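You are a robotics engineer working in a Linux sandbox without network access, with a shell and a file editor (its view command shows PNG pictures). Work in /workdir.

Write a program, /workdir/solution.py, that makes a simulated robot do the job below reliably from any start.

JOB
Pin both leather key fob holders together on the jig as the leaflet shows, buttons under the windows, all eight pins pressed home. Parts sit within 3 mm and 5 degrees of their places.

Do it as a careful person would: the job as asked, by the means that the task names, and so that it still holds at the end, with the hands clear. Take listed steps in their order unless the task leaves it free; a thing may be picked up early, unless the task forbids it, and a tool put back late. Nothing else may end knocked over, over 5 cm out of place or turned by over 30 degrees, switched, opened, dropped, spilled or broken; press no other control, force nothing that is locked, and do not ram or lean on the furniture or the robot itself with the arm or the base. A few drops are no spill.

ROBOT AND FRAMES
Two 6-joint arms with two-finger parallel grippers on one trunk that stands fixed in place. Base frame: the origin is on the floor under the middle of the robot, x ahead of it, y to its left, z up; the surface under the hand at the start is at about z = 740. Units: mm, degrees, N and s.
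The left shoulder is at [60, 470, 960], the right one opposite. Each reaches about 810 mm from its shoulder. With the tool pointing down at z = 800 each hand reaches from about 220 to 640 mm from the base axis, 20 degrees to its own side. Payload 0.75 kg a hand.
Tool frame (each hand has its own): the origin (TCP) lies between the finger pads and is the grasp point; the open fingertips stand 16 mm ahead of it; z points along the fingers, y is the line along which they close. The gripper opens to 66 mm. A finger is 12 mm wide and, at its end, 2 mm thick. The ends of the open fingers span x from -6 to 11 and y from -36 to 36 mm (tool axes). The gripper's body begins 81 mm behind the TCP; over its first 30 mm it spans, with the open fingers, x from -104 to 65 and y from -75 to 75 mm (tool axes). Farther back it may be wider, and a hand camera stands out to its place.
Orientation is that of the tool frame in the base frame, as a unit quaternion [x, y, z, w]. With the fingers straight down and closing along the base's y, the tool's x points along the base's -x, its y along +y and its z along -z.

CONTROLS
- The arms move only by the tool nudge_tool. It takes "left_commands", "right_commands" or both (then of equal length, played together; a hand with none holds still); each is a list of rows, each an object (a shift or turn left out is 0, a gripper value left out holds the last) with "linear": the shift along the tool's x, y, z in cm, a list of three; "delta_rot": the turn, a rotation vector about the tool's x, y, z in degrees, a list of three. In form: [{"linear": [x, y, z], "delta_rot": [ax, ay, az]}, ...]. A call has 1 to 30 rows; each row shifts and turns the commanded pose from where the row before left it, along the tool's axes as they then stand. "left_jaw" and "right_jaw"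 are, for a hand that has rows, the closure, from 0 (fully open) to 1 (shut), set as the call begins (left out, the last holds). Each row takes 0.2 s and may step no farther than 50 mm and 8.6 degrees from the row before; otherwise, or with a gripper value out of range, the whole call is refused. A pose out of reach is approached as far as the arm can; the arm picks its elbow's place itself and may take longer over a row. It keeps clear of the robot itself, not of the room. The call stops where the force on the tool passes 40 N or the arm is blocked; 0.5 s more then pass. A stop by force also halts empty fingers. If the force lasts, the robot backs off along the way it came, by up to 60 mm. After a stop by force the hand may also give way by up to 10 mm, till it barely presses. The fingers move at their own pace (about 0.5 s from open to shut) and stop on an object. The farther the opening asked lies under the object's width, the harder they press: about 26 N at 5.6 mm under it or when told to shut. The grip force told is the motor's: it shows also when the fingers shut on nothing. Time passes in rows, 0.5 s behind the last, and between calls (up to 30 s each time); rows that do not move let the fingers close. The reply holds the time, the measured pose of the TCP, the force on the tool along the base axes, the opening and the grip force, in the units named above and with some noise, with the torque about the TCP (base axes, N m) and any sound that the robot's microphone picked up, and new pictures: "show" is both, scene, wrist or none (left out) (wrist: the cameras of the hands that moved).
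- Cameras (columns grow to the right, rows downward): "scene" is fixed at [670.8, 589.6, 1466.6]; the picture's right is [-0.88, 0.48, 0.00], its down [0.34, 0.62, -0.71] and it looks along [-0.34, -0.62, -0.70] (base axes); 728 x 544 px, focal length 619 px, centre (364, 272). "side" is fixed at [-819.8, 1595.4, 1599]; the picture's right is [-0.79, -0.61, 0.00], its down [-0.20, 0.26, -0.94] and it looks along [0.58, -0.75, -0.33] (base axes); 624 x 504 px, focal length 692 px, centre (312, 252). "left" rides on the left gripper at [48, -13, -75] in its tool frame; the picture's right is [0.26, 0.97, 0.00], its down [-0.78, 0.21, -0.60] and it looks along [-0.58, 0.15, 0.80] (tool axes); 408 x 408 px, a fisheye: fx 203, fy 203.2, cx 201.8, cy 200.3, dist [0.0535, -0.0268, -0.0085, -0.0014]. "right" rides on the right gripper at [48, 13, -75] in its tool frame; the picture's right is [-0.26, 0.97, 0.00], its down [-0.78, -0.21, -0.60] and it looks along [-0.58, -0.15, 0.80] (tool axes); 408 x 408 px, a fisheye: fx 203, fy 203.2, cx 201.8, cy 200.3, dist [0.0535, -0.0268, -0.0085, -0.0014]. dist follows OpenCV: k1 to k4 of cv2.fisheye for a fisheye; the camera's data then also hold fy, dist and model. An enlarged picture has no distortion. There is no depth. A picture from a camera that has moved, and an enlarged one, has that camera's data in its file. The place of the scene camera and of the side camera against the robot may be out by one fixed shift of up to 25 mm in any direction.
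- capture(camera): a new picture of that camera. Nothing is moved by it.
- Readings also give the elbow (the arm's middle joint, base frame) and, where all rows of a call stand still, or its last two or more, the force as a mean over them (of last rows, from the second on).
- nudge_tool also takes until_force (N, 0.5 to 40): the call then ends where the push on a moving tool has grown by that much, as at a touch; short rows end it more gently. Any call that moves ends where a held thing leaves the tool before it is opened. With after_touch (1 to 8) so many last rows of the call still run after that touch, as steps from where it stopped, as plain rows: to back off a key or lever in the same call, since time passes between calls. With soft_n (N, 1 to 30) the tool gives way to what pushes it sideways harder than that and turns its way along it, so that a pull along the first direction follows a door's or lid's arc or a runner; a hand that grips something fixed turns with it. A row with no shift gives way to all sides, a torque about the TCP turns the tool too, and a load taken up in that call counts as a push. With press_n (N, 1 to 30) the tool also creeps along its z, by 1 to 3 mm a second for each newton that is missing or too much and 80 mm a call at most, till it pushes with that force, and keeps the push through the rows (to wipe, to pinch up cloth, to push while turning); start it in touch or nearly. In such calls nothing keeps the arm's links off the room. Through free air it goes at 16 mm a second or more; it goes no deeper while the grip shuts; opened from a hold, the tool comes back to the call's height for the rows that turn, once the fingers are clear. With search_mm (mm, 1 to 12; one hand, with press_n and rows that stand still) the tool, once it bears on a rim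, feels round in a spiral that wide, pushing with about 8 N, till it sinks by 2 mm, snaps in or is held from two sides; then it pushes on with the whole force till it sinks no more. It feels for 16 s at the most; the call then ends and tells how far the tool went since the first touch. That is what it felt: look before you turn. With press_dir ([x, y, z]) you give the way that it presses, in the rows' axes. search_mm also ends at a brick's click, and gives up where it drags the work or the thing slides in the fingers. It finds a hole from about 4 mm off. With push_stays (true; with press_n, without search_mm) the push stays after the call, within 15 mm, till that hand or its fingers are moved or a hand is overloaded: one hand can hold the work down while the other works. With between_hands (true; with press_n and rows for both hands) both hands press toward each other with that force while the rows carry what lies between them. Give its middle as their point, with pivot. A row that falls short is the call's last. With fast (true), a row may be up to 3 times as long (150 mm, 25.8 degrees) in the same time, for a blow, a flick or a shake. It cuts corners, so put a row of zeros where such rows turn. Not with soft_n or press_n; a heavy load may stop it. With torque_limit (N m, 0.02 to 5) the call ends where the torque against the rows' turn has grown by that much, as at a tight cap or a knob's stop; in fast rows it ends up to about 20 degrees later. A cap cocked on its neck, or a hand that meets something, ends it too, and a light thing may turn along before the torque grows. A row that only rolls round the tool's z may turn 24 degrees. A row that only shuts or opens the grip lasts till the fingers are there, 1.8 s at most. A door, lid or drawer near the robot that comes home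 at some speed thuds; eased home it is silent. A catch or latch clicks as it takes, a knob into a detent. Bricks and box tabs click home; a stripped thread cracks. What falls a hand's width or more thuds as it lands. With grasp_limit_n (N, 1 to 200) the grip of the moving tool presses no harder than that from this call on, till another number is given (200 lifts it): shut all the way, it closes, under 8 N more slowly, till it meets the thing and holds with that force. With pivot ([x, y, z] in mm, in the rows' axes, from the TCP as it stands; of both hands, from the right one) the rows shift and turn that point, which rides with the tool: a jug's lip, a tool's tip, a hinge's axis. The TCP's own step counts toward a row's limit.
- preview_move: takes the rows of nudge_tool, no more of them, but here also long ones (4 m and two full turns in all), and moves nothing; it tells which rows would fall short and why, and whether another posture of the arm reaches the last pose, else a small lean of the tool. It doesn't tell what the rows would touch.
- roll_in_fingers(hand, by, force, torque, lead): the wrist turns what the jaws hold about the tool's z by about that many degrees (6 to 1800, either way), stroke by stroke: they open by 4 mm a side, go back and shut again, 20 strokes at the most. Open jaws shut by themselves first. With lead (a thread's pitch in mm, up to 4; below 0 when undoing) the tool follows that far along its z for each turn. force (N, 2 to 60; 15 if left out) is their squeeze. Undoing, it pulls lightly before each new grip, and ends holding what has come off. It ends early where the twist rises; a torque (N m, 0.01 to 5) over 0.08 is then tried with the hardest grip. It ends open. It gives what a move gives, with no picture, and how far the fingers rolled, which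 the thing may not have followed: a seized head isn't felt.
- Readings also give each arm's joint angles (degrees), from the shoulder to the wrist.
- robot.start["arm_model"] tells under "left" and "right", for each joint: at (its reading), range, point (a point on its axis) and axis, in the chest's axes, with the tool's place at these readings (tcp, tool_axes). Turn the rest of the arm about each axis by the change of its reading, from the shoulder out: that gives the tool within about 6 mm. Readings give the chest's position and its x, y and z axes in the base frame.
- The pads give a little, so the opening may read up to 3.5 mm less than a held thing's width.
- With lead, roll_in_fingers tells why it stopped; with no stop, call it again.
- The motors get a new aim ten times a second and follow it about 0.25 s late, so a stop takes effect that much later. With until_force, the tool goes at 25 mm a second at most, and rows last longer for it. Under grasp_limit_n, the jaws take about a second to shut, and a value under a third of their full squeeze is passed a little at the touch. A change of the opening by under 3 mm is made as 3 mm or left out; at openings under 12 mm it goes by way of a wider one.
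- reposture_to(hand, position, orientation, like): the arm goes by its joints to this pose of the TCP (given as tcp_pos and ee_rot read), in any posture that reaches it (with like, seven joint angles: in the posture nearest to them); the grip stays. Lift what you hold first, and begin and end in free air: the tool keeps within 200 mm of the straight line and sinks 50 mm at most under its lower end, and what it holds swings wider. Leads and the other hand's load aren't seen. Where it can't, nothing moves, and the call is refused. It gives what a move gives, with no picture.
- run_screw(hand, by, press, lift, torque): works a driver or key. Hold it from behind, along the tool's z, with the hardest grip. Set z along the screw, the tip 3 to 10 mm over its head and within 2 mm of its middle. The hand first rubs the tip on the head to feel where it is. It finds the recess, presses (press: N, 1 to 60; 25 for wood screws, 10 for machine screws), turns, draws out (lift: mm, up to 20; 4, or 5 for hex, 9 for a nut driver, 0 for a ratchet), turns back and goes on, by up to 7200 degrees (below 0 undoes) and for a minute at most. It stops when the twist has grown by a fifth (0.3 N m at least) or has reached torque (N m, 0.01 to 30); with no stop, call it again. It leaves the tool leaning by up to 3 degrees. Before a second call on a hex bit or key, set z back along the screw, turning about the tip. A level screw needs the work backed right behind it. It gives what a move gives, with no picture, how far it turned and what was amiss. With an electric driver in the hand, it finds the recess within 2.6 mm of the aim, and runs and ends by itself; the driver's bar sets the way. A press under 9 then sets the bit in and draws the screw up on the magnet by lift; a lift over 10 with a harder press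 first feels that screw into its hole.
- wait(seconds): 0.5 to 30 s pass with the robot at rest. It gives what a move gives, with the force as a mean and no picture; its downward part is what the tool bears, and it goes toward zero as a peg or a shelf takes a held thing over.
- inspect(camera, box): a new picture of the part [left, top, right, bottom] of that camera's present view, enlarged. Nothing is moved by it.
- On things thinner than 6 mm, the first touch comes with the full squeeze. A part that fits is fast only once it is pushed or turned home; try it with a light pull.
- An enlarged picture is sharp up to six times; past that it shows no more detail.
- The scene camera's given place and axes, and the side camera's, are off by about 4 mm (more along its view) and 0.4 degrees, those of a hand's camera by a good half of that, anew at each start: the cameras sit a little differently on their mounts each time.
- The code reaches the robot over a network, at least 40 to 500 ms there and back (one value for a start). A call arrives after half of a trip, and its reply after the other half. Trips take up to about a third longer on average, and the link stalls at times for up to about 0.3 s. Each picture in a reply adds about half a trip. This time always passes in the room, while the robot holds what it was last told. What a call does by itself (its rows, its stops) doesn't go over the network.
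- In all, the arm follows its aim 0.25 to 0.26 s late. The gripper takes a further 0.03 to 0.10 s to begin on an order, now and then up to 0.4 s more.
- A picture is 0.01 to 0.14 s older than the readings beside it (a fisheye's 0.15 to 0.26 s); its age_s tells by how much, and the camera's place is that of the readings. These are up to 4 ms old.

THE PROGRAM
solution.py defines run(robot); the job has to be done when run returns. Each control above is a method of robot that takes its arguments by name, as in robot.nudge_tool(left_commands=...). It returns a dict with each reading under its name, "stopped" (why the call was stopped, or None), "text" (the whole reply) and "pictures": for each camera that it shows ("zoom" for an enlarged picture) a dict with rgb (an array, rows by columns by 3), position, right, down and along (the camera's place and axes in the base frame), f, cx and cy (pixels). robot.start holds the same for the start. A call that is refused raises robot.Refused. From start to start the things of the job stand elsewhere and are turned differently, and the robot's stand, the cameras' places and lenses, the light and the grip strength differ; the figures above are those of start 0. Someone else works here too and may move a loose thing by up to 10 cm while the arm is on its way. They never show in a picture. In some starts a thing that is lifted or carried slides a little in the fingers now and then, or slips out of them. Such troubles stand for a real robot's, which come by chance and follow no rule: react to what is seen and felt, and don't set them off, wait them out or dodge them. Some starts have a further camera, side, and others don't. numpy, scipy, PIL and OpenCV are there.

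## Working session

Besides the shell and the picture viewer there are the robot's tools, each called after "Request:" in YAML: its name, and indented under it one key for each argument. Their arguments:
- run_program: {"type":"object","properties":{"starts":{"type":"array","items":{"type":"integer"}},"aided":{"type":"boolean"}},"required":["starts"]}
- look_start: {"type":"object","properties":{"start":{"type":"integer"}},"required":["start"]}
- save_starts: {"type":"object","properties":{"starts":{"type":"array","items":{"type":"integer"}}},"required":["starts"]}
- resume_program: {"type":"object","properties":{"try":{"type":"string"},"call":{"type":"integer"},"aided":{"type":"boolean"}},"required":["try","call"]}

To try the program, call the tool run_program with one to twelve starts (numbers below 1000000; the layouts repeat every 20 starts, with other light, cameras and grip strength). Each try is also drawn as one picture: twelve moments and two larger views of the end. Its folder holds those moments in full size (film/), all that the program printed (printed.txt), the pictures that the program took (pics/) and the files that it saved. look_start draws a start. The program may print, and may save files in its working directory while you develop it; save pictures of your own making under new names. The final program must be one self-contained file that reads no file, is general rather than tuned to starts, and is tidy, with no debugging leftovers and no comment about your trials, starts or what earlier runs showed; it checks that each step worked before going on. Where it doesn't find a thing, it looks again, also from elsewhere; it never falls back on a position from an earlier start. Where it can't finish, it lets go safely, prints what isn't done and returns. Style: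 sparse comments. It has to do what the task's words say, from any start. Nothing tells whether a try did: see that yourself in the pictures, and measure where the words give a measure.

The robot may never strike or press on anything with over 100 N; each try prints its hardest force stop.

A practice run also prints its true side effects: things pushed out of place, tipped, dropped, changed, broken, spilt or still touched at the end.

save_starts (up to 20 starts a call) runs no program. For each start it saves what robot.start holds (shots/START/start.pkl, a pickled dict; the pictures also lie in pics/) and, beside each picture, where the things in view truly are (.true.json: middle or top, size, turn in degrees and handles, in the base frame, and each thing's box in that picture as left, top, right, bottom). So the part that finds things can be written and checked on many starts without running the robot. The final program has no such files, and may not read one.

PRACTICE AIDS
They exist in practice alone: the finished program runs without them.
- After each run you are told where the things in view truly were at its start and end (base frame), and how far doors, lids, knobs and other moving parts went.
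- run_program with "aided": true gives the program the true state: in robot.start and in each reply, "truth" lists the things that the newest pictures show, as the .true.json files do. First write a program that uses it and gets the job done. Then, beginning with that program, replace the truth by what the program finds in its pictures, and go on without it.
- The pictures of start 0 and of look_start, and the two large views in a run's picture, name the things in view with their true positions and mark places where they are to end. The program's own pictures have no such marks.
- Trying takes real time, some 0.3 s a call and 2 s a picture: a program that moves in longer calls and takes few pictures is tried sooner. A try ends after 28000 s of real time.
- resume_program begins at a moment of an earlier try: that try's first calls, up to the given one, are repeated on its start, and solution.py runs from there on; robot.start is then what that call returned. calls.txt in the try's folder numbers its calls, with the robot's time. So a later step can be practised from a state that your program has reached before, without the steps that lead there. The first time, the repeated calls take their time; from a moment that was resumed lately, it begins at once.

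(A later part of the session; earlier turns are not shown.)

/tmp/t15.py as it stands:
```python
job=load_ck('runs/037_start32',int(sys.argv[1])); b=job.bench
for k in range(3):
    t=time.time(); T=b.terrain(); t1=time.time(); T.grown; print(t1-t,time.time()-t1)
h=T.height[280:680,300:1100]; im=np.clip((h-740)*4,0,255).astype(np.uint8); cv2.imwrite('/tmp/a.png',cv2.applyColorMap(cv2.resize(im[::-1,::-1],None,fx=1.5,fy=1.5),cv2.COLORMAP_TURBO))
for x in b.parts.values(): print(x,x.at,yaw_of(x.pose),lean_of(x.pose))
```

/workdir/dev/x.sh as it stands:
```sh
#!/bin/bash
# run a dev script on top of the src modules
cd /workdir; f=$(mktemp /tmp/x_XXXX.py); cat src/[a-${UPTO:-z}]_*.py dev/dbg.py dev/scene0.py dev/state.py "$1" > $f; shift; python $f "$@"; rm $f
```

```bash
cd /workdir; cat dev/hooks.py dev/state.py dev/res.sh dev/scene0.py; dev/x.sh /tmp/t15.py 430
```

```text
# ==== dev hooks
import pickle, time, traceback, functools
np.set_printoptions(precision=2,suppress=True,linewidth=220)
_out=open('dbg.txt','w'); _n=[0]; JOB=[None]; _calls=[0]; _t=[0]; _pic=[None]; _last=[None]
def P(*a): print('[%d]'%_calls[0],*[round(float(x),2) if isinstance(x,(float,np.floating)) else x for x in a],file=_out,flush=True)
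def overlay(v,bodies,scene,spacing=3):
    e=Edges(v,bodies,scene,3,spacing); im=v.rgb.astype(np.uint8).copy()
    if len(e):
        ok=((e.peaks>0.25)&(np.abs(e.places)<1.5)).any(1)
        for p,o in zip(e.uv,ok): cv2.circle(im,(int(round((p[0]-.5)*16)),int(round((p[1]-.5)*16))),11,(0,255,255) if o else (255,0,0),-1,cv2.LINE_AA,4)
    return im
def save(tag,v,bodies,scene):
    _n[0]+=1; f='o%03d_%s.jpg'%(_n[0],tag); cv2.imwrite(f,overlay(v,bodies,scene+[b for b in bodies if b not in scene])[...,::-1]); return f
def rel(b):
    M=inv(JOB[0].bench.board.pose)@b.pose
    if b.kind=='pin': return '%s at %s head %.0f pitch %.1f'%(b,M[:3,3].round(1),np.degrees(np.arctan2(-M[1,2],-M[0,2])),np.degrees(np.arcsin(-np.clip(M[2,2],-1,1))))
    return '%s at %s rot %s'%(b,M[:3,3].round(1),turn_of(M[:3,:3]).round(1))
def describe(T):
    z=T[:3,2]; return 'head %.0f tilt %.0f camz %.1f yz %.1f'%(np.degrees(np.arctan2(z[1],z[0])),np.degrees(np.arccos(-z[2])),T[2,0],T[2,1])
def sh(): return '%.2f/%d'%(_last[0].share,_last[0].count)
def hook(cls,name):
    def deco(f):
        old=getattr(cls,name); setattr(cls,name,lambda *a,**k:f(old,*a,**k)); return f
    return deco
_fit=fit
def fit(*a,**k):
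    _last[0]=_fit(*a,**k); return _last[0]
_known=[]
def truth_log(tr):
    tr=tr['things'] if isinstance(tr,dict) else tr
    held=[a.pose@a.hold for a in JOB[0].bench.arms if a.held] if JOB[0] else []
    for t in tr:
        c=np.array(t.get('centre',t.get('top',[0,0,0])),float); y=t.get('yaw',0) or 0; ti=t.get('tilt',0) or 0
        if any(n==t['name'] and np.abs(c-k).max()<1.5 and (abs((y-ky+180)%360-180)<1.5 or ('pin' in n and (ti<30 or ti>150))) and abs(ti-kt)<2.5 for n,k,ky,kt in _known): continue
        if any(np.linalg.norm(M[:3,3]-c)<22 for M in held) and c[2]>800: continue
        _known.append((t['name'],c,y,ti))
        if _calls[0]>0: P('      truth',t['name'],c,'yaw',y,'tilt',ti)
class Spy:
    def __init__(s,r):
        s.r=r; s.start=r.start; s.Refused=r.Refused; s.truth=r.start.get('truth')
        if s.truth: truth_log(s.truth)
    def __getattr__(s,n):
        def f(**k):
            r=getattr(s.r,n)(**k); _calls[0]+=1; _t[0]=r.get('t',_t[0])
            if r.get('truth'): s.truth=r['truth']; truth_log(r['truth'])
            extra=[l for l in r['text'].split('\n') if not l.startswith(('left','right','chest','t:','stops so far')) and n in ('nudge_tool','wait')]
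            if extra or r.get('stopped'): P('  !!',r.get('stopped'),extra)
            return r
        return f
@hook(Bench,'register')
def _(old,self,arm,views,marks,*a):
    T=arm.pose; r=old(self,arm,views,marks,*a); g=gap_between(T,arm.pose)
    P('    reg' if r else '    REGFAIL',arm.side,g,sh(),save('reg',views[0],marks,self.bodies(arm)) if not r or np.abs(g[:3]).max()>2.5 else ''); return r
@hook(Bench,'picture')
def _(old,self,arm,around=None):
    _pic[0]=old(self,arm,around); return _pic[0]
@hook(Bench,'measure_fingers')
def _(old,self,arm):
    c=arm.camera
    try: old(self,arm)
    finally: P('fingers',gap_between(c,arm.camera),sh(),save('fing',_pic[0],arm.fingers,self.bodies(arm)))
@hook(Bench,'confirm')
def _(old,self,arm,body,place,wide):
    ok=old(self,arm,body,place,wide); sc=self.bodies(arm)
    r=fit_body([_pic[0]],body,sc,spread_of(.001,.001),1) if ok else Fit()
    P(' confirm',ok,rel(body) if ok else '%s %s'%(body,place[:3,3]-self.board.at),'%.2f/%d'%(r.share,r.count),save('conf',_pic[0],[body] if ok else [self.board],sc)); return ok
@hook(Bench,'measure_hold')
def _(old,self,arm,views):
    h=arm.hold; r=old(self,arm,views)
    P('    hold' if r else '    HOLDFAIL',gap_between(h,arm.hold),sh(),'gap',arm.gap,save('hold',views[-1],[arm.held]+self.fixed,self.bodies(arm)) if not r or arm.held.kind!='pin' or not JOB[0].leg.last else ''); return r
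@hook(Bench,'sharpen')
def _(old,self,arm,views,marks):
    T=arm.pose; old(self,arm,views,marks); P('    sharp',gap_between(T,arm.pose),sh())
@hook(Bench,'refit')
def _(old,self,arm,views,body,*a):
    r=old(self,arm,views,body,*a); _fits.append('%.2f/%d'%(r[0].share,r[0].count)); return r
_fits=[]
@hook(Bench,'spy')
def _(old,self,arm,body,*a):
    M=body.pose; del _fits[:]; r=old(self,arm,body,*a)
    P('    spy' if r else '    SPYFAIL',gap_between(M,body.pose),_fits,save('spy',_pic[0],[body]+arm.fingers,self.bodies(arm))); return r
@hook(Bench,'track')
def _(old,self,arm,views,body):
    M=body.pose; r=old(self,arm,views,body)
    P('    track' if r else '    TRACKFAIL',gap_between(M,body.pose),'off',gap_between(self.place_of(body.kind,body.side),body.pose),sh(),save('track',views[-1],[arm.held,body]+self.fixed,self.bodies(arm))); return r
@hook(Arm,'home_in')
def _(old,self,point,goal,*a,**k):
    m=apply(self.pose,point)-goal; n=_calls[0]; r=old(self,point,goal,*a,**k); P('    home_in',m,'->',apply(self.pose,point)-goal,_calls[0]-n,'calls',r); return r
@hook(Arm,'sink')
def _(old,self,point,goal,*a):
    m=apply(self.pose,point)-goal; n=_calls[0]; _trail[0]=[]
    try: return old(self,point,goal,*a)
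    finally: P('    sink',a,m,'->',apply(self.pose,point)-goal,_calls[0]-n,'calls',np.array(_trail[0])-goal[2]); _trail[0]=None
_trail=[None]
@hook(Arm,'trim')
def _(old,self,point,goal,w,o=0,push=None):
    old(self,point,goal,w,o,push)
    if _trail[0] is not None: _trail[0].append(apply(self.pose,point)[2])
    if _pushing[0] is not None: P('      push',push,apply(self.pose,point)-_pushing[0][0],'dF',(force_of(self)-_pushing[0][1]).round())
    elif push: P('      trim',push,apply(self.pose,point)-goal)
def force_of(a): return np.array(a.reply.get(a.side+'_mean force',a.reply[a.side+'_ft_force']),float)
_pushing=[None]
@hook(Job,'push')
def _(old,self,arm,point,goal,*a):
    _pushing[0]=(goal,force_of(arm))
    try: r=old(self,arm,point,goal,*a)
    finally: _pushing[0]=None
    P('  PUSHED',r); return r
@hook(Job,'steer')
def _(old,self,arm,*a):
    T,pts=old(self,arm,*a); P('   steered',np.array(arm.miss(T,pts)),gap_between(T,arm.pose)[3:]); return T,pts
@hook(Arm,'set_jaws')
def _(old,self,o,**k):
    r=old(self,o,**k); P('    jaws',o,self.gap,self.reply[self.side+'_gripper_force']); return r
@hook(Job,'pick')
def _(old,self,L):
    P('PICK',L.arm.side,rel(L.body),describe(L.source@L.grasp.tools),'w',L.grasp.width,'open',L.grasp.opening,'cost',L.cost,'last',L.last); return old(self,L)
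@hook(Job,'set_down')
def _(old,self,L):
    P('STOP',L.body,(L.place[:3,3]-self.bench.board.at).round(),describe(L.place@inv(L.arm.hold))); return old(self,L)
@hook(Job,'lay')
def _(old,self,L):
    P('LAY',L.body,describe(L.place@inv(L.arm.hold))); return old(self,L)
@hook(Job,'insert')
def _(old,self,L,hole):
    P('INSERT',hole,self.tries[hole],describe(L.place@inv(L.arm.hold))); _pic[0]=None
    try: old(self,L,hole)
    finally:
        if not L.arm.held: P('RESULT pin',L.body.at-self.home_of(hole)[:3,3],'lean',lean_of(L.body.pose),sh(),save('pin',_pic[0],[L.body],self.bench.bodies(L.arm)))
@hook(Job,'seated')
def _(old,self,arm,body):
    try: return old(self,arm,body)
    finally: P('RESULT',body,gap_between(self.bench.place_of(body.kind,body.side),body.pose),sh(),save('result',_pic[0],[body,self.bench.jig],self.bench.bodies(arm)))
@hook(Job,'press')
def _(old,self,hole):
    P('PRESS',hole); old(self,hole)
@hook(Job,'drag')
def _(old,self,bodies):
    P('DRAG',[rel(b) for b in bodies])
    try: old(self,bodies)
    finally: P('DRAGGED',[rel(b) for b in bodies],self.active.side,describe(self.active.pose))
@hook(Job,'rise')
def _(old,self,arm,*a,**k):
    if np.any(k.get('aside',0)): P('  WAYOUT',k['aside'])
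    old(self,arm,*a,**k)
@hook(Job,'hover')
def _(old,self,arm,*a):
    P('  hover',arm.side,np.round(a)); old(self,arm,*a)
@hook(Job,'attempt')
def _(old,self,*a):
    snapshot(self); return old(self,*a)
_print=print
def print(*a,**k):
    if 'file' not in k: P('TROUBLE' if a[0].startswith(('Trying','Giving')) else 'SAYS',*a)
    _print(*a,**k)
_run=run
_Job=Job
def run(robot):
    global Job
    t=time.process_time()
    if 'STATE' in globals():
        job=restore(robot,STATE); job.survey=lambda:None
    else: job=JOB[0]=_Job(Spy(robot))
    Job=lambda r:job
    try: _run(job.robot)
    except Exception: P('FAILED',traceback.format_exc())
    for a in job.bench.arms: P('friction',a.friction.x)
    P('END cpu',time.process_time()-t,'t',_t[0])
def snapshot(job):
    b=job.bench; ix=b.loose.index
    st=dict(call=_calls[0],fixed=[x.pose for x in b.fixed],leaflet=b.leaflet.pose,platform=b.platform.pose,
      loose=[(x.kind,x.side,x.pose) for x in b.loose],active=b.arms.index(job.active) if job.active else None,
      pinned={h:ix(p) for h,p in job.pinned.items()},laid=[ix(x) for x in job.laid],
      more={k:getattr(job,k) for k in ('pressed','tries','lost_at','doubted','in_vain','setbacks')},leg=job.leg and (float(job.leg.grasp.opening),job.leg.last),
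      arms=[dict(x=a.calibration.x,P=a.calibration.P,camera=a.camera,friction=(a.friction.x,a.friction.P),command=a.command,chain=dict(a.chain.__dict__),
                 lens={k:v for k,v in a.lens.__dict__.items() if k!='rgb'},held=ix(a.held) if a.held else None,hold=a.hold,snags=a.snags,posture=a.calibration.posture) for a in b.arms])
    pickle.dump(st,open('ck%04d.pkl'%_calls[0],'wb'))
def restore(robot,st):
    spy=Spy(robot); start=dict(robot.start); _calls[0]=st['call']
    dummy=dict(rgb=np.zeros((408,408,3)),f=200,cx=200,cy=200,right=[1,0,0],down=[0,1,0],along=[0,0,1],position=[0,0,0])
    start['pictures']={'left':dummy,'right':dummy}; spy.start=start
    job=JOB[0]=_Job(spy); b=job.bench
    for x,M in zip(b.fixed,st['fixed']): x.pose=M
    b.leaflet.pose,b.platform.pose,b.loose=st['leaflet'],st['platform'],[]
    for k,s,M in st['loose']:
        x=Body('pin',b.pin_shape,M,s) if k=='pin' else b.parts[k,s]; x.pose=M; b.loose.append(x)
    for a,d in zip(b.arms,st['arms']):
        a.chain.__dict__.update(d['chain']); a.lens.__dict__.update(d['lens']); a.note(start); a.snags=d['snags']; a.calibration.posture=d['posture']
        a.calibration.x,a.calibration.P,a.camera,a.hold=d['x'],d['P'],d['camera'],d['hold']; a.take_over()
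        if isinstance(d['friction'],tuple): a.command=d['command']; a.friction.x,a.friction.P=d['friction']
        else: a.chain.high=a.chain.high+[0,3,0,0,0,0]
        a.held=None if d['held'] is None else b.loose[d['held']]
    job.active=None if st['active'] is None else b.arms[st['active']]
    job.pinned={h:b.loose[i] for h,i in st.get('pinned',{}).items()}; job.laid={b.loose[i] for i in st['laid']}; job.__dict__.update(st['more'])
    if st['leg']: job.leg=Leg(0,job.active,job.active.held,Grasps(pose(),0,st['leg'][0],0),None,None,st['leg'][1])
    return job
class FakeRobot:
    def __init__(s,n): s.start=pickle.load(open(f'/workdir/shots/{n%20}/start.pkl','rb'))
def load_bench(d):
    n=int(d.split('start')[-1]); b=Bench(FakeRobot(n)); st=pickle.load(open(d+'/state.pkl','rb'))
    for x in b.fixed: x.pose=st['board']@x.pose
    b.leaflet.pose=st['leaflet']; b.loose=[]
    for k,s,M in st['loose']:
        x=Body('pin',b.pin_shape,M) if k=='pin' else b.parts[k,s]; x.pose=M; b.loose.append(x)
    for a,(x,P,c) in zip(b.arms,st['cal']): a.calibration.x,a.calibration.P,a.camera=x,P,c
    b.platform.pose=pose(np.mean([a.calibration.x[18:21] for a in b.arms],axis=0))
    return b
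def describe(T):
    z=T[:3,2]; return 'head %4.0f tilt %3.0f camz %.1f'%(np.degrees(np.arctan2(z[1],z[0])),np.degrees(np.arccos(-z[2])),T[2,0])
def load_views(d):
    """Saved looks: (side, views, bodies)"""
    out=[]; n=int(d.split('start')[-1]); b=Bench(FakeRobot(n))
    for r in pickle.load(open(d+'/views.pkl','rb')):
        if not r['views']: continue
        vs=[]
        for v in r['views']:
            w=View.__new__(View); w.__dict__.update(v); w.rgb=cv2.imdecode(v['rgb'],1).astype(np.float32); vs.append(w)
        arm=b.arms[r['side']=='right']; sc=[]; racks=[x for x in b.fixed if x.kind=='rack']
        for k,s,M in r['bodies']:
            shape=b.pin_shape if k=='pin' else b.parts[k,s].shape if k in LAYERS else [x for x in b.fixed+[b.leaflet,b.platform,arm.palm]+arm.fingers if x.kind==k and x.side==s][0].shape
            sc.append(Body(k,shape,M,s))
        out.append((r,vs,sc))
    return out
def truth_things(n):
    import glob,json
    out=[]
    for f in sorted(glob.glob(f'/workdir/shots/{n%20}/pics/*.true.json')):
        for t in json.load(open(f))['things']:
            if not any(t['name']==o['name'] and t['centre']==o['centre'] for o in out): out.append(t)
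    return out
def true_bench(n):
    b=Bench(FakeRobot(n)); O=pose(origin_of(n))
    for x in b.fixed+b.loose: x.pose=O@x.pose
    ref=load_bench('runs/012_start%d'%{470:0,520:2,570:13}[int(O[0,3])]); b.leaflet.pose=O@inv(ref.board.pose)@ref.leaflet.pose
    rem=[t for t in truth_things(n) if t['name']=='car remote']
    for t,s in zip(rem,(1,-1)):
        x=b.parts['remote',s]; x.pose=pose(t['centre'],rot_z(t['yaw'])); b.loose.append(x)
    for t in truth_things(n):
        if t['name']=='stitching pin':
            R=rot_z(t['yaw']+90)@rot_y(t['tilt']); b.loose.append(Body('pin',b.pin_shape,pose(t['centre']+R[:,2]*14,R)))
    return b
def stack(b):
    for (k,s),x in b.parts.items():
        x.pose=b.place_of(k,s)
        if x not in b.loose: b.loose.append(x)
def relp(b,p):
    M=inv(b.board.pose)@p.pose
    return '%s head %.0f pitch %.0f'%(M[:3,3].round(),np.degrees(np.arctan2(-M[1,2],-M[0,2])),np.degrees(np.arcsin(np.clip(-M[2,2],-1,1))))
def load_ck(d,call):
    """The job at a checkpoint, on a robot that records its rows."""
    n=int(d.split('start')[-1]); st=pickle.load(open('%s/ck%04d.pkl'%(d,call),'rb'))
    job=Job(FakeRobot(n)); b=job.bench
    for x,M in zip(b.fixed,st['fixed']): x.pose=M
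    b.leaflet.pose,b.platform.pose,b.loose=st['leaflet'],st['platform'],[]
    for k,s,M in st['loose']:
        x=Body('pin',b.pin_shape,M,s) if k=='pin' else b.parts[k,s]; x.pose=M; b.loose.append(x)
    for a,e in zip(b.arms,st['arms']):
        a.chain.__dict__.update(e['chain']); a.lens.__dict__.update(e['lens']); a.snags=e['snags']; a.calibration.posture=e['posture']
        a.calibration.x,a.calibration.P,a.camera,a.command,a.hold=e['x'],e['P'],e['camera'],e['command'],e['hold']
        a.held=None if e['held'] is None else b.loose[e['held']]; a.q=e['posture'].copy(); a.gap=50
        if isinstance(e['friction'],dict): a.chain.high=a.chain.high+[0,3,0,0,0,0]
    job.active=None if st['active'] is None else b.arms[st['active']]
    job.pinned={h:b.loose[i] for h,i in st.get('pinned',{}).items()}; job.laid={b.loose[i] for i in st['laid']}; job.__dict__.update(st['more'])
    if st['leg']: job.leg=Leg(0,job.active,job.active.held,Grasps(pose(),0,st['leg'][0],0),None,None,st['leg'][1])
    return job
#!/bin/bash
# dev/res.sh RUNDIR CALL script : build solution.py that resumes from a checkpoint
cd /workdir; python - "$1" "$2" > /tmp/_state.py <<'X'
import sys,base64,zlib
print("import base64,zlib\nSTATE=pickle.loads(zlib.decompress(base64.b64decode(%r)))"%base64.b64encode(zlib.compress(open('%s/ck%04d.pkl'%(sys.argv[1],int(sys.argv[2])),'rb').read())))
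X
shift; shift; dev/mk.sh dev/hooks.py /tmp/_state.py "$@"
def scene0(O=np.array([470,-35,0.])):
    B=lambda n,s,x,y,z:Body(n,s,pose(O+[x,y,z]))
    sc=[B('board',board_shape(),0,0,0),B('jig',jig_shape(),-9,0,NEST_Z)]
    for sg,c in((1,'tan'),(-1,'green')):
        sc+=[B('rack',rack_shape(),-120,sg*279,BOARD_Z),B('plain',plain_shape(c),35,sg*155,765),B('welt',welt_shape(),35,sg*243,759),B('window',window_shape(c),35,sg*331,759)]
    return sc
def origin_of(s):
    import glob
    for f in glob.glob(f'/workdir/shots/{s%20}/pics/*.true.json'):
        c=[t['centre'] for t in json.load(open(f))['things'] if t['name']=='plain shell']
        if len(c)==2: return np.r_[np.array(max(c,key=lambda p:p[1]))[:2]-[35,155],0]
0.13042807579040527 0.0490107536315918
0.0018024444580078125 0.03989601135253906
0.0015788078308105469 0.037409305572509766
tan plain shell [467.63 -16.94 785.05] 0.4834558685681994 0.8232551502602808
brown welt [467.75 -17.41 787.34] 0.48223983852136654 0.32096385515725767
tan window shell [467.69 -16.29 792.98] 0.5539623323386151 0.42051369228559304
green plain shell [ 469.25 -129.83  785.14] 0.3421700500261471 0.15159486956626744
brown welt [ 468.43 -130.18  787.43] 0.7295661471305275 0.16123044621030685
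green window shell [ 499.18 -195.69  765.5 ] 2.6365854649213283 12.382110644609087
black remote [467.31 -18.31 790.32] 0.6669058759551371 0.4301542884428859
blue remote [ 469.19 -129.44  790.57] 0.913182174984953 0.797880797400331
```

View /tmp/a.png

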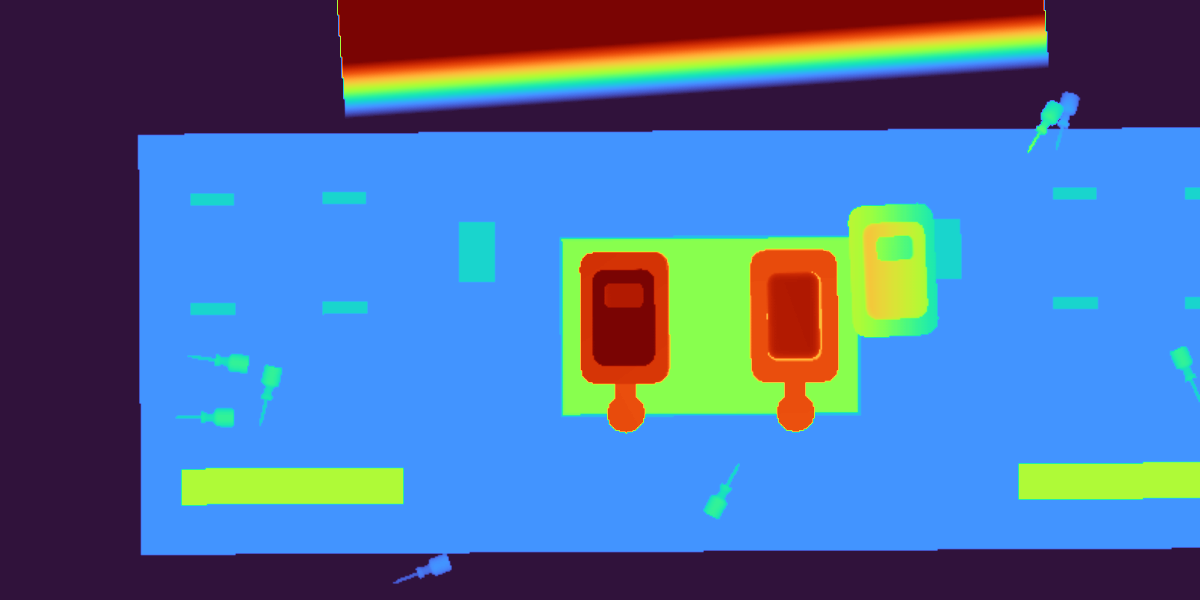

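```bash
cd /workdir; cat /tmp/t6.py; echo ------; cat /tmp/t8.py; echo; grep -n "TROUBLE\|FAILED\|PICK\|STOP\|DRAG" runs/037_start5/dbg.txt | cut -c1-220 | tail -20
```

```text
for n in sys.argv[1:]:
    b=load_bench('runs/'+n); t=time.time(); print('start',n,len(b.pins),'boxed',[relp(b,p) for p in b.pins if boxed_in(b,p)],'%.1fs'%(time.time()-t))
    def bring(bodies,goal,fin=True):
        for k in range(7):
            t=time.time()
            L=Planner(b,bodies,goal).fetch(fin)
            if L is None:
                (cost,arm,tool,top,shift),body=min([(plan_drag(b,x,[]),x) for x in bodies],key=lambda p:p[0][0])
                print('   DRAG',relp(b,body),'%.1f'%cost,arm.side,describe(tool),shift.round(),'%.1fs'%(time.time()-t))
                if np.isinf(cost): return body
                body.pose=shifted(body.pose,0.8*shift); continue
            if not L.last or L.cost>8: print('  ',L.body,L.arm.side,'last' if L.last else 'STOP %s'%(L.place[:2,3]-b.board.at[:2]).round(),'%.1f'%L.cost,relp(b,L.body),describe(L.source@L.grasp.tools),'|',describe(L.place@L.grasp.tools),L.grasp.width,L.grasp.opening,'%.1fs'%(time.time()-t))
            L.body.pose=L.place
            if L.last or not fin: return L.body
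        print('   !!!! stuck'); return bodies[0]
    goal=lambda s,hx,hy:b.place_of('window shell',s)@pose([hx,hy,FLANGE-PIN_COLLAR+4.5])
    for _ in range(5):
        pins=[p for p in b.pins if boxed_in(b,p)]
        if pins: bring(pins,goal(1,*HOLES[0]),False)
    print('  -- parts')
    for kind in LAYERS:
        for s in (1,-1):
            if b.parts[kind,s] in b.loose: bring([b.parts[kind,s]],b.place_of(kind,s))
    stack(b); free=b.pins
    for hx,hy in HOLES:
        for s in (1,-1):
            if not free: break
            p=bring(free,goal(s,hx,hy))
            if p: free.remove(p)
------
def explore(d,call,key):
    job=load_ck(d,call); b=job.bench; body=b.parts[key]; print(d,call,body,body.at,yaw_of(body.pose),lean_of(body.pose),'leaflet',b.leaflet.at,yaw_of(b.leaflet.pose))
    ter=b.terrain(body)
    way,tilt,roll,along,sway=grid((0,1),range(-70,71,5),(0,180),(-2,-1,0,1,2),range(-45,46,15))
    yaw,width,opening,low,cost=np.array(PINCHES['remote'])[way.astype(int)].T
    across=hinge(2,yaw)@hinge(0,sway); R=across@hinge(1,180-tilt)@hinge(2,roll); a=np.radians(tilt)
    tip=np.column_stack([along*6+2*np.sin(a),0*a,low+5*np.abs(np.sin(a))])
    T=body.pose@pose(np.einsum('nij,nj->ni',across,tip)-R@PAD,R)
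    for arm in b.arms:
        print(arm.side,'shoulder',arm.chain.shoulder+arm.calibration.x[18:21],arm.chain.lengths)
        q=arm.calibration.joints_for(T); room=arm.chain.room(q); i=np.flatnonzero(room>-3); cl=ter.clearance(arm,T[i],width[i]+6)
        room40=arm.chain.room(arm.calibration.joints_for(shifted(T,40*UP)))
        o=np.argsort(-np.minimum(cl+3,room[i]))[:10]
        for k in o: j=i[k]; print('  way',way[j],'tilt',tilt[j],'roll',roll[j],'along',along[j],'sway',sway[j],'room %.1f %.1f clear %.1f'%(room[j],room40[j],cl[k]),q[j].round(),describe(T[j]))
explore('runs/037_start17',262,('remote',1))
explore('runs/037_start31',273,('remote',1))
explore('runs/037_start31',293,('remote',1))

37:[53] PICK right brass pin at [-91.1 -84.4 758.1] head 129 pitch 0.0 head 129 tilt 15 camz -0.3 yz -0.0 w 7.7 open 18.5 cost 17.9 last False
54:[75] STOP brass pin [-135.    0.  758.] head -28 tilt 16 camz -0.3 yz 0.0
65:[84] PICK left tan plain shell at [ 35. 155. 765.] rot [0. 0. 0.] head -0 tilt 25 camz 0.4 yz 0.0 w 58.0 open 66.0 cost 2.49 last True
79:[103] TROUBLE Trying again: the left arm was stopped on its way.
84:[110] FAILED Traceback (most recent call last):
```

```bash
cd /workdir; sed -n 60,110p runs/037_start5/dbg.txt | cut -c1-240; ls runs/037_start5/*.pkl; for s in 17 31 32 33; do echo == $s; grep -n "TROUBLE\|FAILED\|PICK\|STOP\|DRAG\|!!" runs/037_start$s/dbg.txt | cut -c1-200 | tail -14; done
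```

```text
[81]     sink () [ 3.04 -2.35  7.97] -> [-0.03 -0.75 -1.6 ] 2 calls [ 2.45 -1.6 ]
[82]       truth stitching pin [347. -42. 758.] yaw -119.0 tilt 90
[82]     sink (0,) [-0.03 -0.75  2.8 ] -> [ 0.13 -0.82 -0.71] 1 calls [-0.71]
[83]       truth stitching pin [589. 322. 752.] yaw 6.0 tilt 108
[83]     jaws 18.5 18.2 0.1
[84] PICK left tan plain shell at [ 35. 155. 765.] rot [0. 0. 0.] head -0 tilt 25 camz 0.4 yz 0.0 w 58.0 open 66.0 cost 2.49 last True
[90]     reg left [ 0.53  0.04  1.56  0.01 -0.07  0.02] 0.82/413 
[91]     spy [ 0.21 -0.11 -0.2   0.4   0.08 -0.04] ['0.92/562'] o029_spy.jpg
[95]     sink () [ 2.9  -0.34 16.24] -> [0.17 0.3  0.49] 4 calls [7.25 3.08 1.55 0.49]
[97]     reg left [-0.12 -0.2   0.41  0.02 -0.   -0.01] 0.81/385 
[98]     spy [ 0.05 -0.09 -0.02  0.12 -0.    0.04] ['0.93/533'] o030_spy.jpg
[98]    steered [0.09 5.79] [-0.82 -0.59 -0.09]
[100]     sink (0,) [0.04 0.05 5.49] -> [-0.23 -0.3   0.18] 2 calls [1.56 0.18]
[100]     home_in [-0.23 -0.3   0.48] -> [-0.23 -0.3   0.48] 0 calls None
[101]     jaws 0 56.8 29.4
[102]       truth plain shell [505. 121. 780.] yaw -1.0 tilt 1
[102] LAY tan plain shell head -2 tilt 26 camz 0.4 yz 0.0
[103]       truth plain shell [474.  35. 788.] yaw -1.0 tilt 0
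[103]   !! stopped in row 12 (left hand): the held thing left the tool; the commanded pose is now the measured one ['stopped in row 12 (left hand): the held thing left the tool; the commanded pose is now the measured one']
[103] TROUBLE Trying again: the left arm was stopped on its way.
[105]   hover left [-31.  54. 960.]
[108]     reg left [ 0.37  0.39  1.2  -0.01 -0.06  0.08] 0.80/577 
[109]  confirm False tan plain shell [  2.5  -5.5 760. ] 0.00/0 o031_conf.jpg
[110]  confirm True tan plain shell at [  3.8  69.6 790. ] rot [  0.4   0.1 179.3] 0.93/306 o032_conf.jpg
[110] FAILED Traceback (most recent call last):
  File "solution.py", line 2196, in run
    try: _run(job.robot)
         ~~~~^^^^^^^^^^^
  File "solution.py", line 2026, in run
    stage()
    ~~~~~^^
  File "solution.py", line 1998, in work
    self.attempt(self.advance)
    ~~~~~~~~~~~~^^^^^^^^^^^^^^
  File "solution.py", line 2054, in <lambda>
    old=getattr(cls,name); setattr(cls,name,lambda *a,**k:f(old,*a,**k)); return f
                                                          ~^^^^^^^^^^^^
  File "solution.py", line 2182, in _
    snapshot(self); return old(self,*a)
                           ~~~^^^^^^^^^
  File "solution.py", line 1960, in attempt
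    step(*what)
    ~~~~^^^^^^^
  File "solution.py", line 1981, in advance
    self.bring(at_hand)
    ~~~~~~~~~~^^^^^^^^^
  File "solution.py", line 1816, in bring
    leg = Planner(bench, bodies, self.goal_of(bodies[0])).fetch(may_finish)
  File "solution.py", line 1471, in fetch
    return self.best(lambda last: [(arm, body, grasps_for(body.kind, last))
           ~~~~~~~~~^^^^^^^^^^^^^^^^^^^^^^^^^^^^^^^^^^^^^^^^^^^^^^^^^^^^^^^
runs/037_start5/ck0053.pkl
runs/037_start5/ck0084.pkl
runs/037_start5/ck0105.pkl
runs/037_start5/ck0110.pkl
== 17
227:[292] DRAGGED ['black remote at [106.5  40.3 760.9] rot [-0.  0. 28.]'] right head 5 tilt 35 camz 0.6 yz 0.0
228:[292] TROUBLE Trying again: the black remote is out of reach.
232:[298] DRAG ['black remote at [106.4  40.3 761. ] rot [-0. -0. 28.]']
233:[298] DRAGGED ['black remote at [106.4  40.3 761. ] rot [-0. -0. 28.]'] right head 5 tilt 35 camz 0.6 yz -0.0
234:[298] TROUBLE Trying again: the black remote is out of reach.
238:[304] DRAG ['black remote at [106.5  40.3 761. ] rot [-0.  0. 28.]']
239:[304] DRAGGED ['black remote at [106.5  40.3 761. ] rot [-0.  0. 28.]'] right head 4 tilt 35 camz 0.6 yz 0.0
240:[304] TROUBLE Trying again: the black remote is out of reach.
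244:[310] DRAG ['black remote at [106.3  40.2 760.9] rot [-0.  -0.  28.1]']
245:[310] DRAGGED ['black remote at [106.3  40.2 760.9] rot [-0.  -0.  28.1]'] right head 5 tilt 35 camz 0.6 yz -0.0
246:[310] TROUBLE Trying again: the black remote is out of reach.
250:[316] DRAG ['black remote at [106.6  40.4 761. ] rot [-0.  -0.1 28. ]']
251:[316] DRAGGED ['black remote at [106.6  40.4 761. ] rot [-0.  -0.1 28. ]'] right head 5 tilt 35 camz 0.6 yz 0.0
252:[316] TROUBLE Trying again: the black remote is out of reach.
== 31
334:[403] DRAGGED ['black remote at [135.2   3.6 748.2] rot [ -0.4   0.6 -98.9]'] right head 5 tilt 35 camz 0.6 yz -0.0
335:[403] TROUBLE Trying again: the black remote is out of reach.
339:[409] DRAG ['black remote at [135.4   3.6 748.4] rot [ -0.1   0.2 -98.8]']
340:[409] DRAGGED ['black remote at [135.4   3.6 748.4] rot [ -0.1   0.2 -98.8]'] right head 5 tilt 34 camz 0.6 yz 0.0
341:[409] TROUBLE Trying again: the black remote is out of reach.
345:[415] DRAG ['black remote at [135.3   3.6 748.6] rot [ -0.1   0.3 -98.8]']
346:[415] DRAGGED ['black remote at [135.3   3.6 748.6] rot [ -0.1   0.3 -98.8]'] right head 5 tilt 35 camz 0.6 yz 0.0
347:[415] TROUBLE Trying again: the black remote is out of reach.
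351:[421] DRAG ['black remote at [135.4   3.7 748.4] rot [ -0.2   0.3 -98.8]']
352:[421] DRAGGED ['black remote at [135.4   3.7 748.4] rot [ -0.2   0.3 -98.8]'] right head 5 tilt 35 camz 0.6 yz -0.0
353:[421] TROUBLE Trying again: the black remote is out of reach.
357:[427] DRAG ['black remote at [135.3   3.5 748.5] rot [ -0.    0.1 -98.8]']
358:[427] DRAGGED ['black remote at [135.3   3.5 748.5] rot [ -0.    0.1 -98.8]'] right head 5 tilt 35 camz 0.6 yz 0.0
359:[427] TROUBLE Trying again: the black remote is out of reach.
== 32
562:[690] DRAGGED ['green window shell at [  26.6 -146.8  756.9] rot [-9.  -0.2  2.5]'] right head -2 tilt 9 camz 0.1 yz 0.0
563:[690] DRAG ['green window shell at [  26.6 -146.8  756.9] rot [-9.  -0.2  2.5]']
577:[710] DRAGGED ['green window shell at [  28.6 -151.9  754.9] rot [-2.9 -2.1  0.5]'] right head 113 tilt 10 camz 0.2 yz -0.0
578:[710] DRAG ['green window shell at [  28.6 -151.9  754.9] rot [-2.9 -2.1  0.5]']
591:[730] DRAGGED ['green window shell at [  27.3 -150.8  755.3] rot [-1.2 -2.7  1. ]'] right head 0 tilt 10 camz 0.2 yz -0.0
592:[730] TROUBLE Trying again: the green window shell did not budge.
593:[732] DRAG ['green window shell at [  27.3 -150.8  755.3] rot [-1.2 -2.7  1. ]']
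607:[752] DRAGGED ['green window shell at [  25.6 -150.4  754.8] rot [-2.  -2.   0.8]'] right head 111 tilt 10 camz 0.2 yz -0.0
608:[752] TROUBLE Trying again: the green window shell did not budge.
609:[754] DRAG ['green window shell at [  25.6 -150.4  754.8] rot [-2.  -2.   0.8]']
625:[781] DRAGGED ['green window shell at [  28.1 -149.5  755.1] rot [-1.7 -2.7  0.2]'] right head -47 tilt 10 camz 0.2 yz 0.0
626:[781] DRAG ['green window shell at [  28.1 -149.5  755.1] rot [-1.7 -2.7  0.2]']
639:[801] DRAGGED ['green window shell at [  29.4 -149.5  755.2] rot [-1.6 -2.7  0.1]'] right head -49 tilt 10 camz 0.2 yz 0.0
640:[801] TROUBLE Trying again: the green window shell did not budge.
== 33
1103:[1394] DRAGGED ['brown welt at [ -6.   57.4 786.3] rot [-0.6  0.2  1.9]'] left head -16 tilt 41 camz 0.7 yz 0.0
1104:[1394] TROUBLE Trying again: the left hand met something.
1105:[1396] DRAG ['brown welt at [ -6.   57.4 786.3] rot [-0.6  0.2  1.9]']
1108:[1401] DRAGGED ['brown welt at [ -6.   57.4 786.3] rot [-0.6  0.2  1.9]'] left head -60 tilt 40 camz -0.6 yz -0.0
1109:[1401] TROUBLE Trying again: the brown welt is no longer where it was.
1162:[1472] DRAG ['black remote at [ -2.7  50.7 781.8] rot [-3.1 -3.6 -1.9]']
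1163:[1472] DRAGGED ['black remote at [ -2.7  50.7 781.8] rot [-3.1 -3.6 -1.9]'] right head -2 tilt 35 camz 0.6 yz 0.0
1164:[1472] TROUBLE Trying again: the black remote is out of reach.
1205:[1531] DRAG ['black remote at [ -8.6  56.9 791.1] rot [-0.4  1.2 -0.2]']
1219:[1551] DRAGGED ['black remote at [-11.   57.3 790.8] rot [-0.1  0.9 -0.6]'] left head -61 tilt 39 camz 0.6 yz 0.0
1220:[1551] TROUBLE Trying again: the black remote did not budge.
1221:[1553] DRAG ['black remote at [-11.   57.3 790.8] rot [-0.1  0.9 -0.6]']
1234:[1571] DRAGGED ['black remote at [-10.2  56.4 791. ] rot [-0.1 -0.1 -1.2]'] left head -15 tilt 49 camz -0.8 yz 0.0
1235:[1571] TROUBLE Trying again: the black remote did not budge.
```

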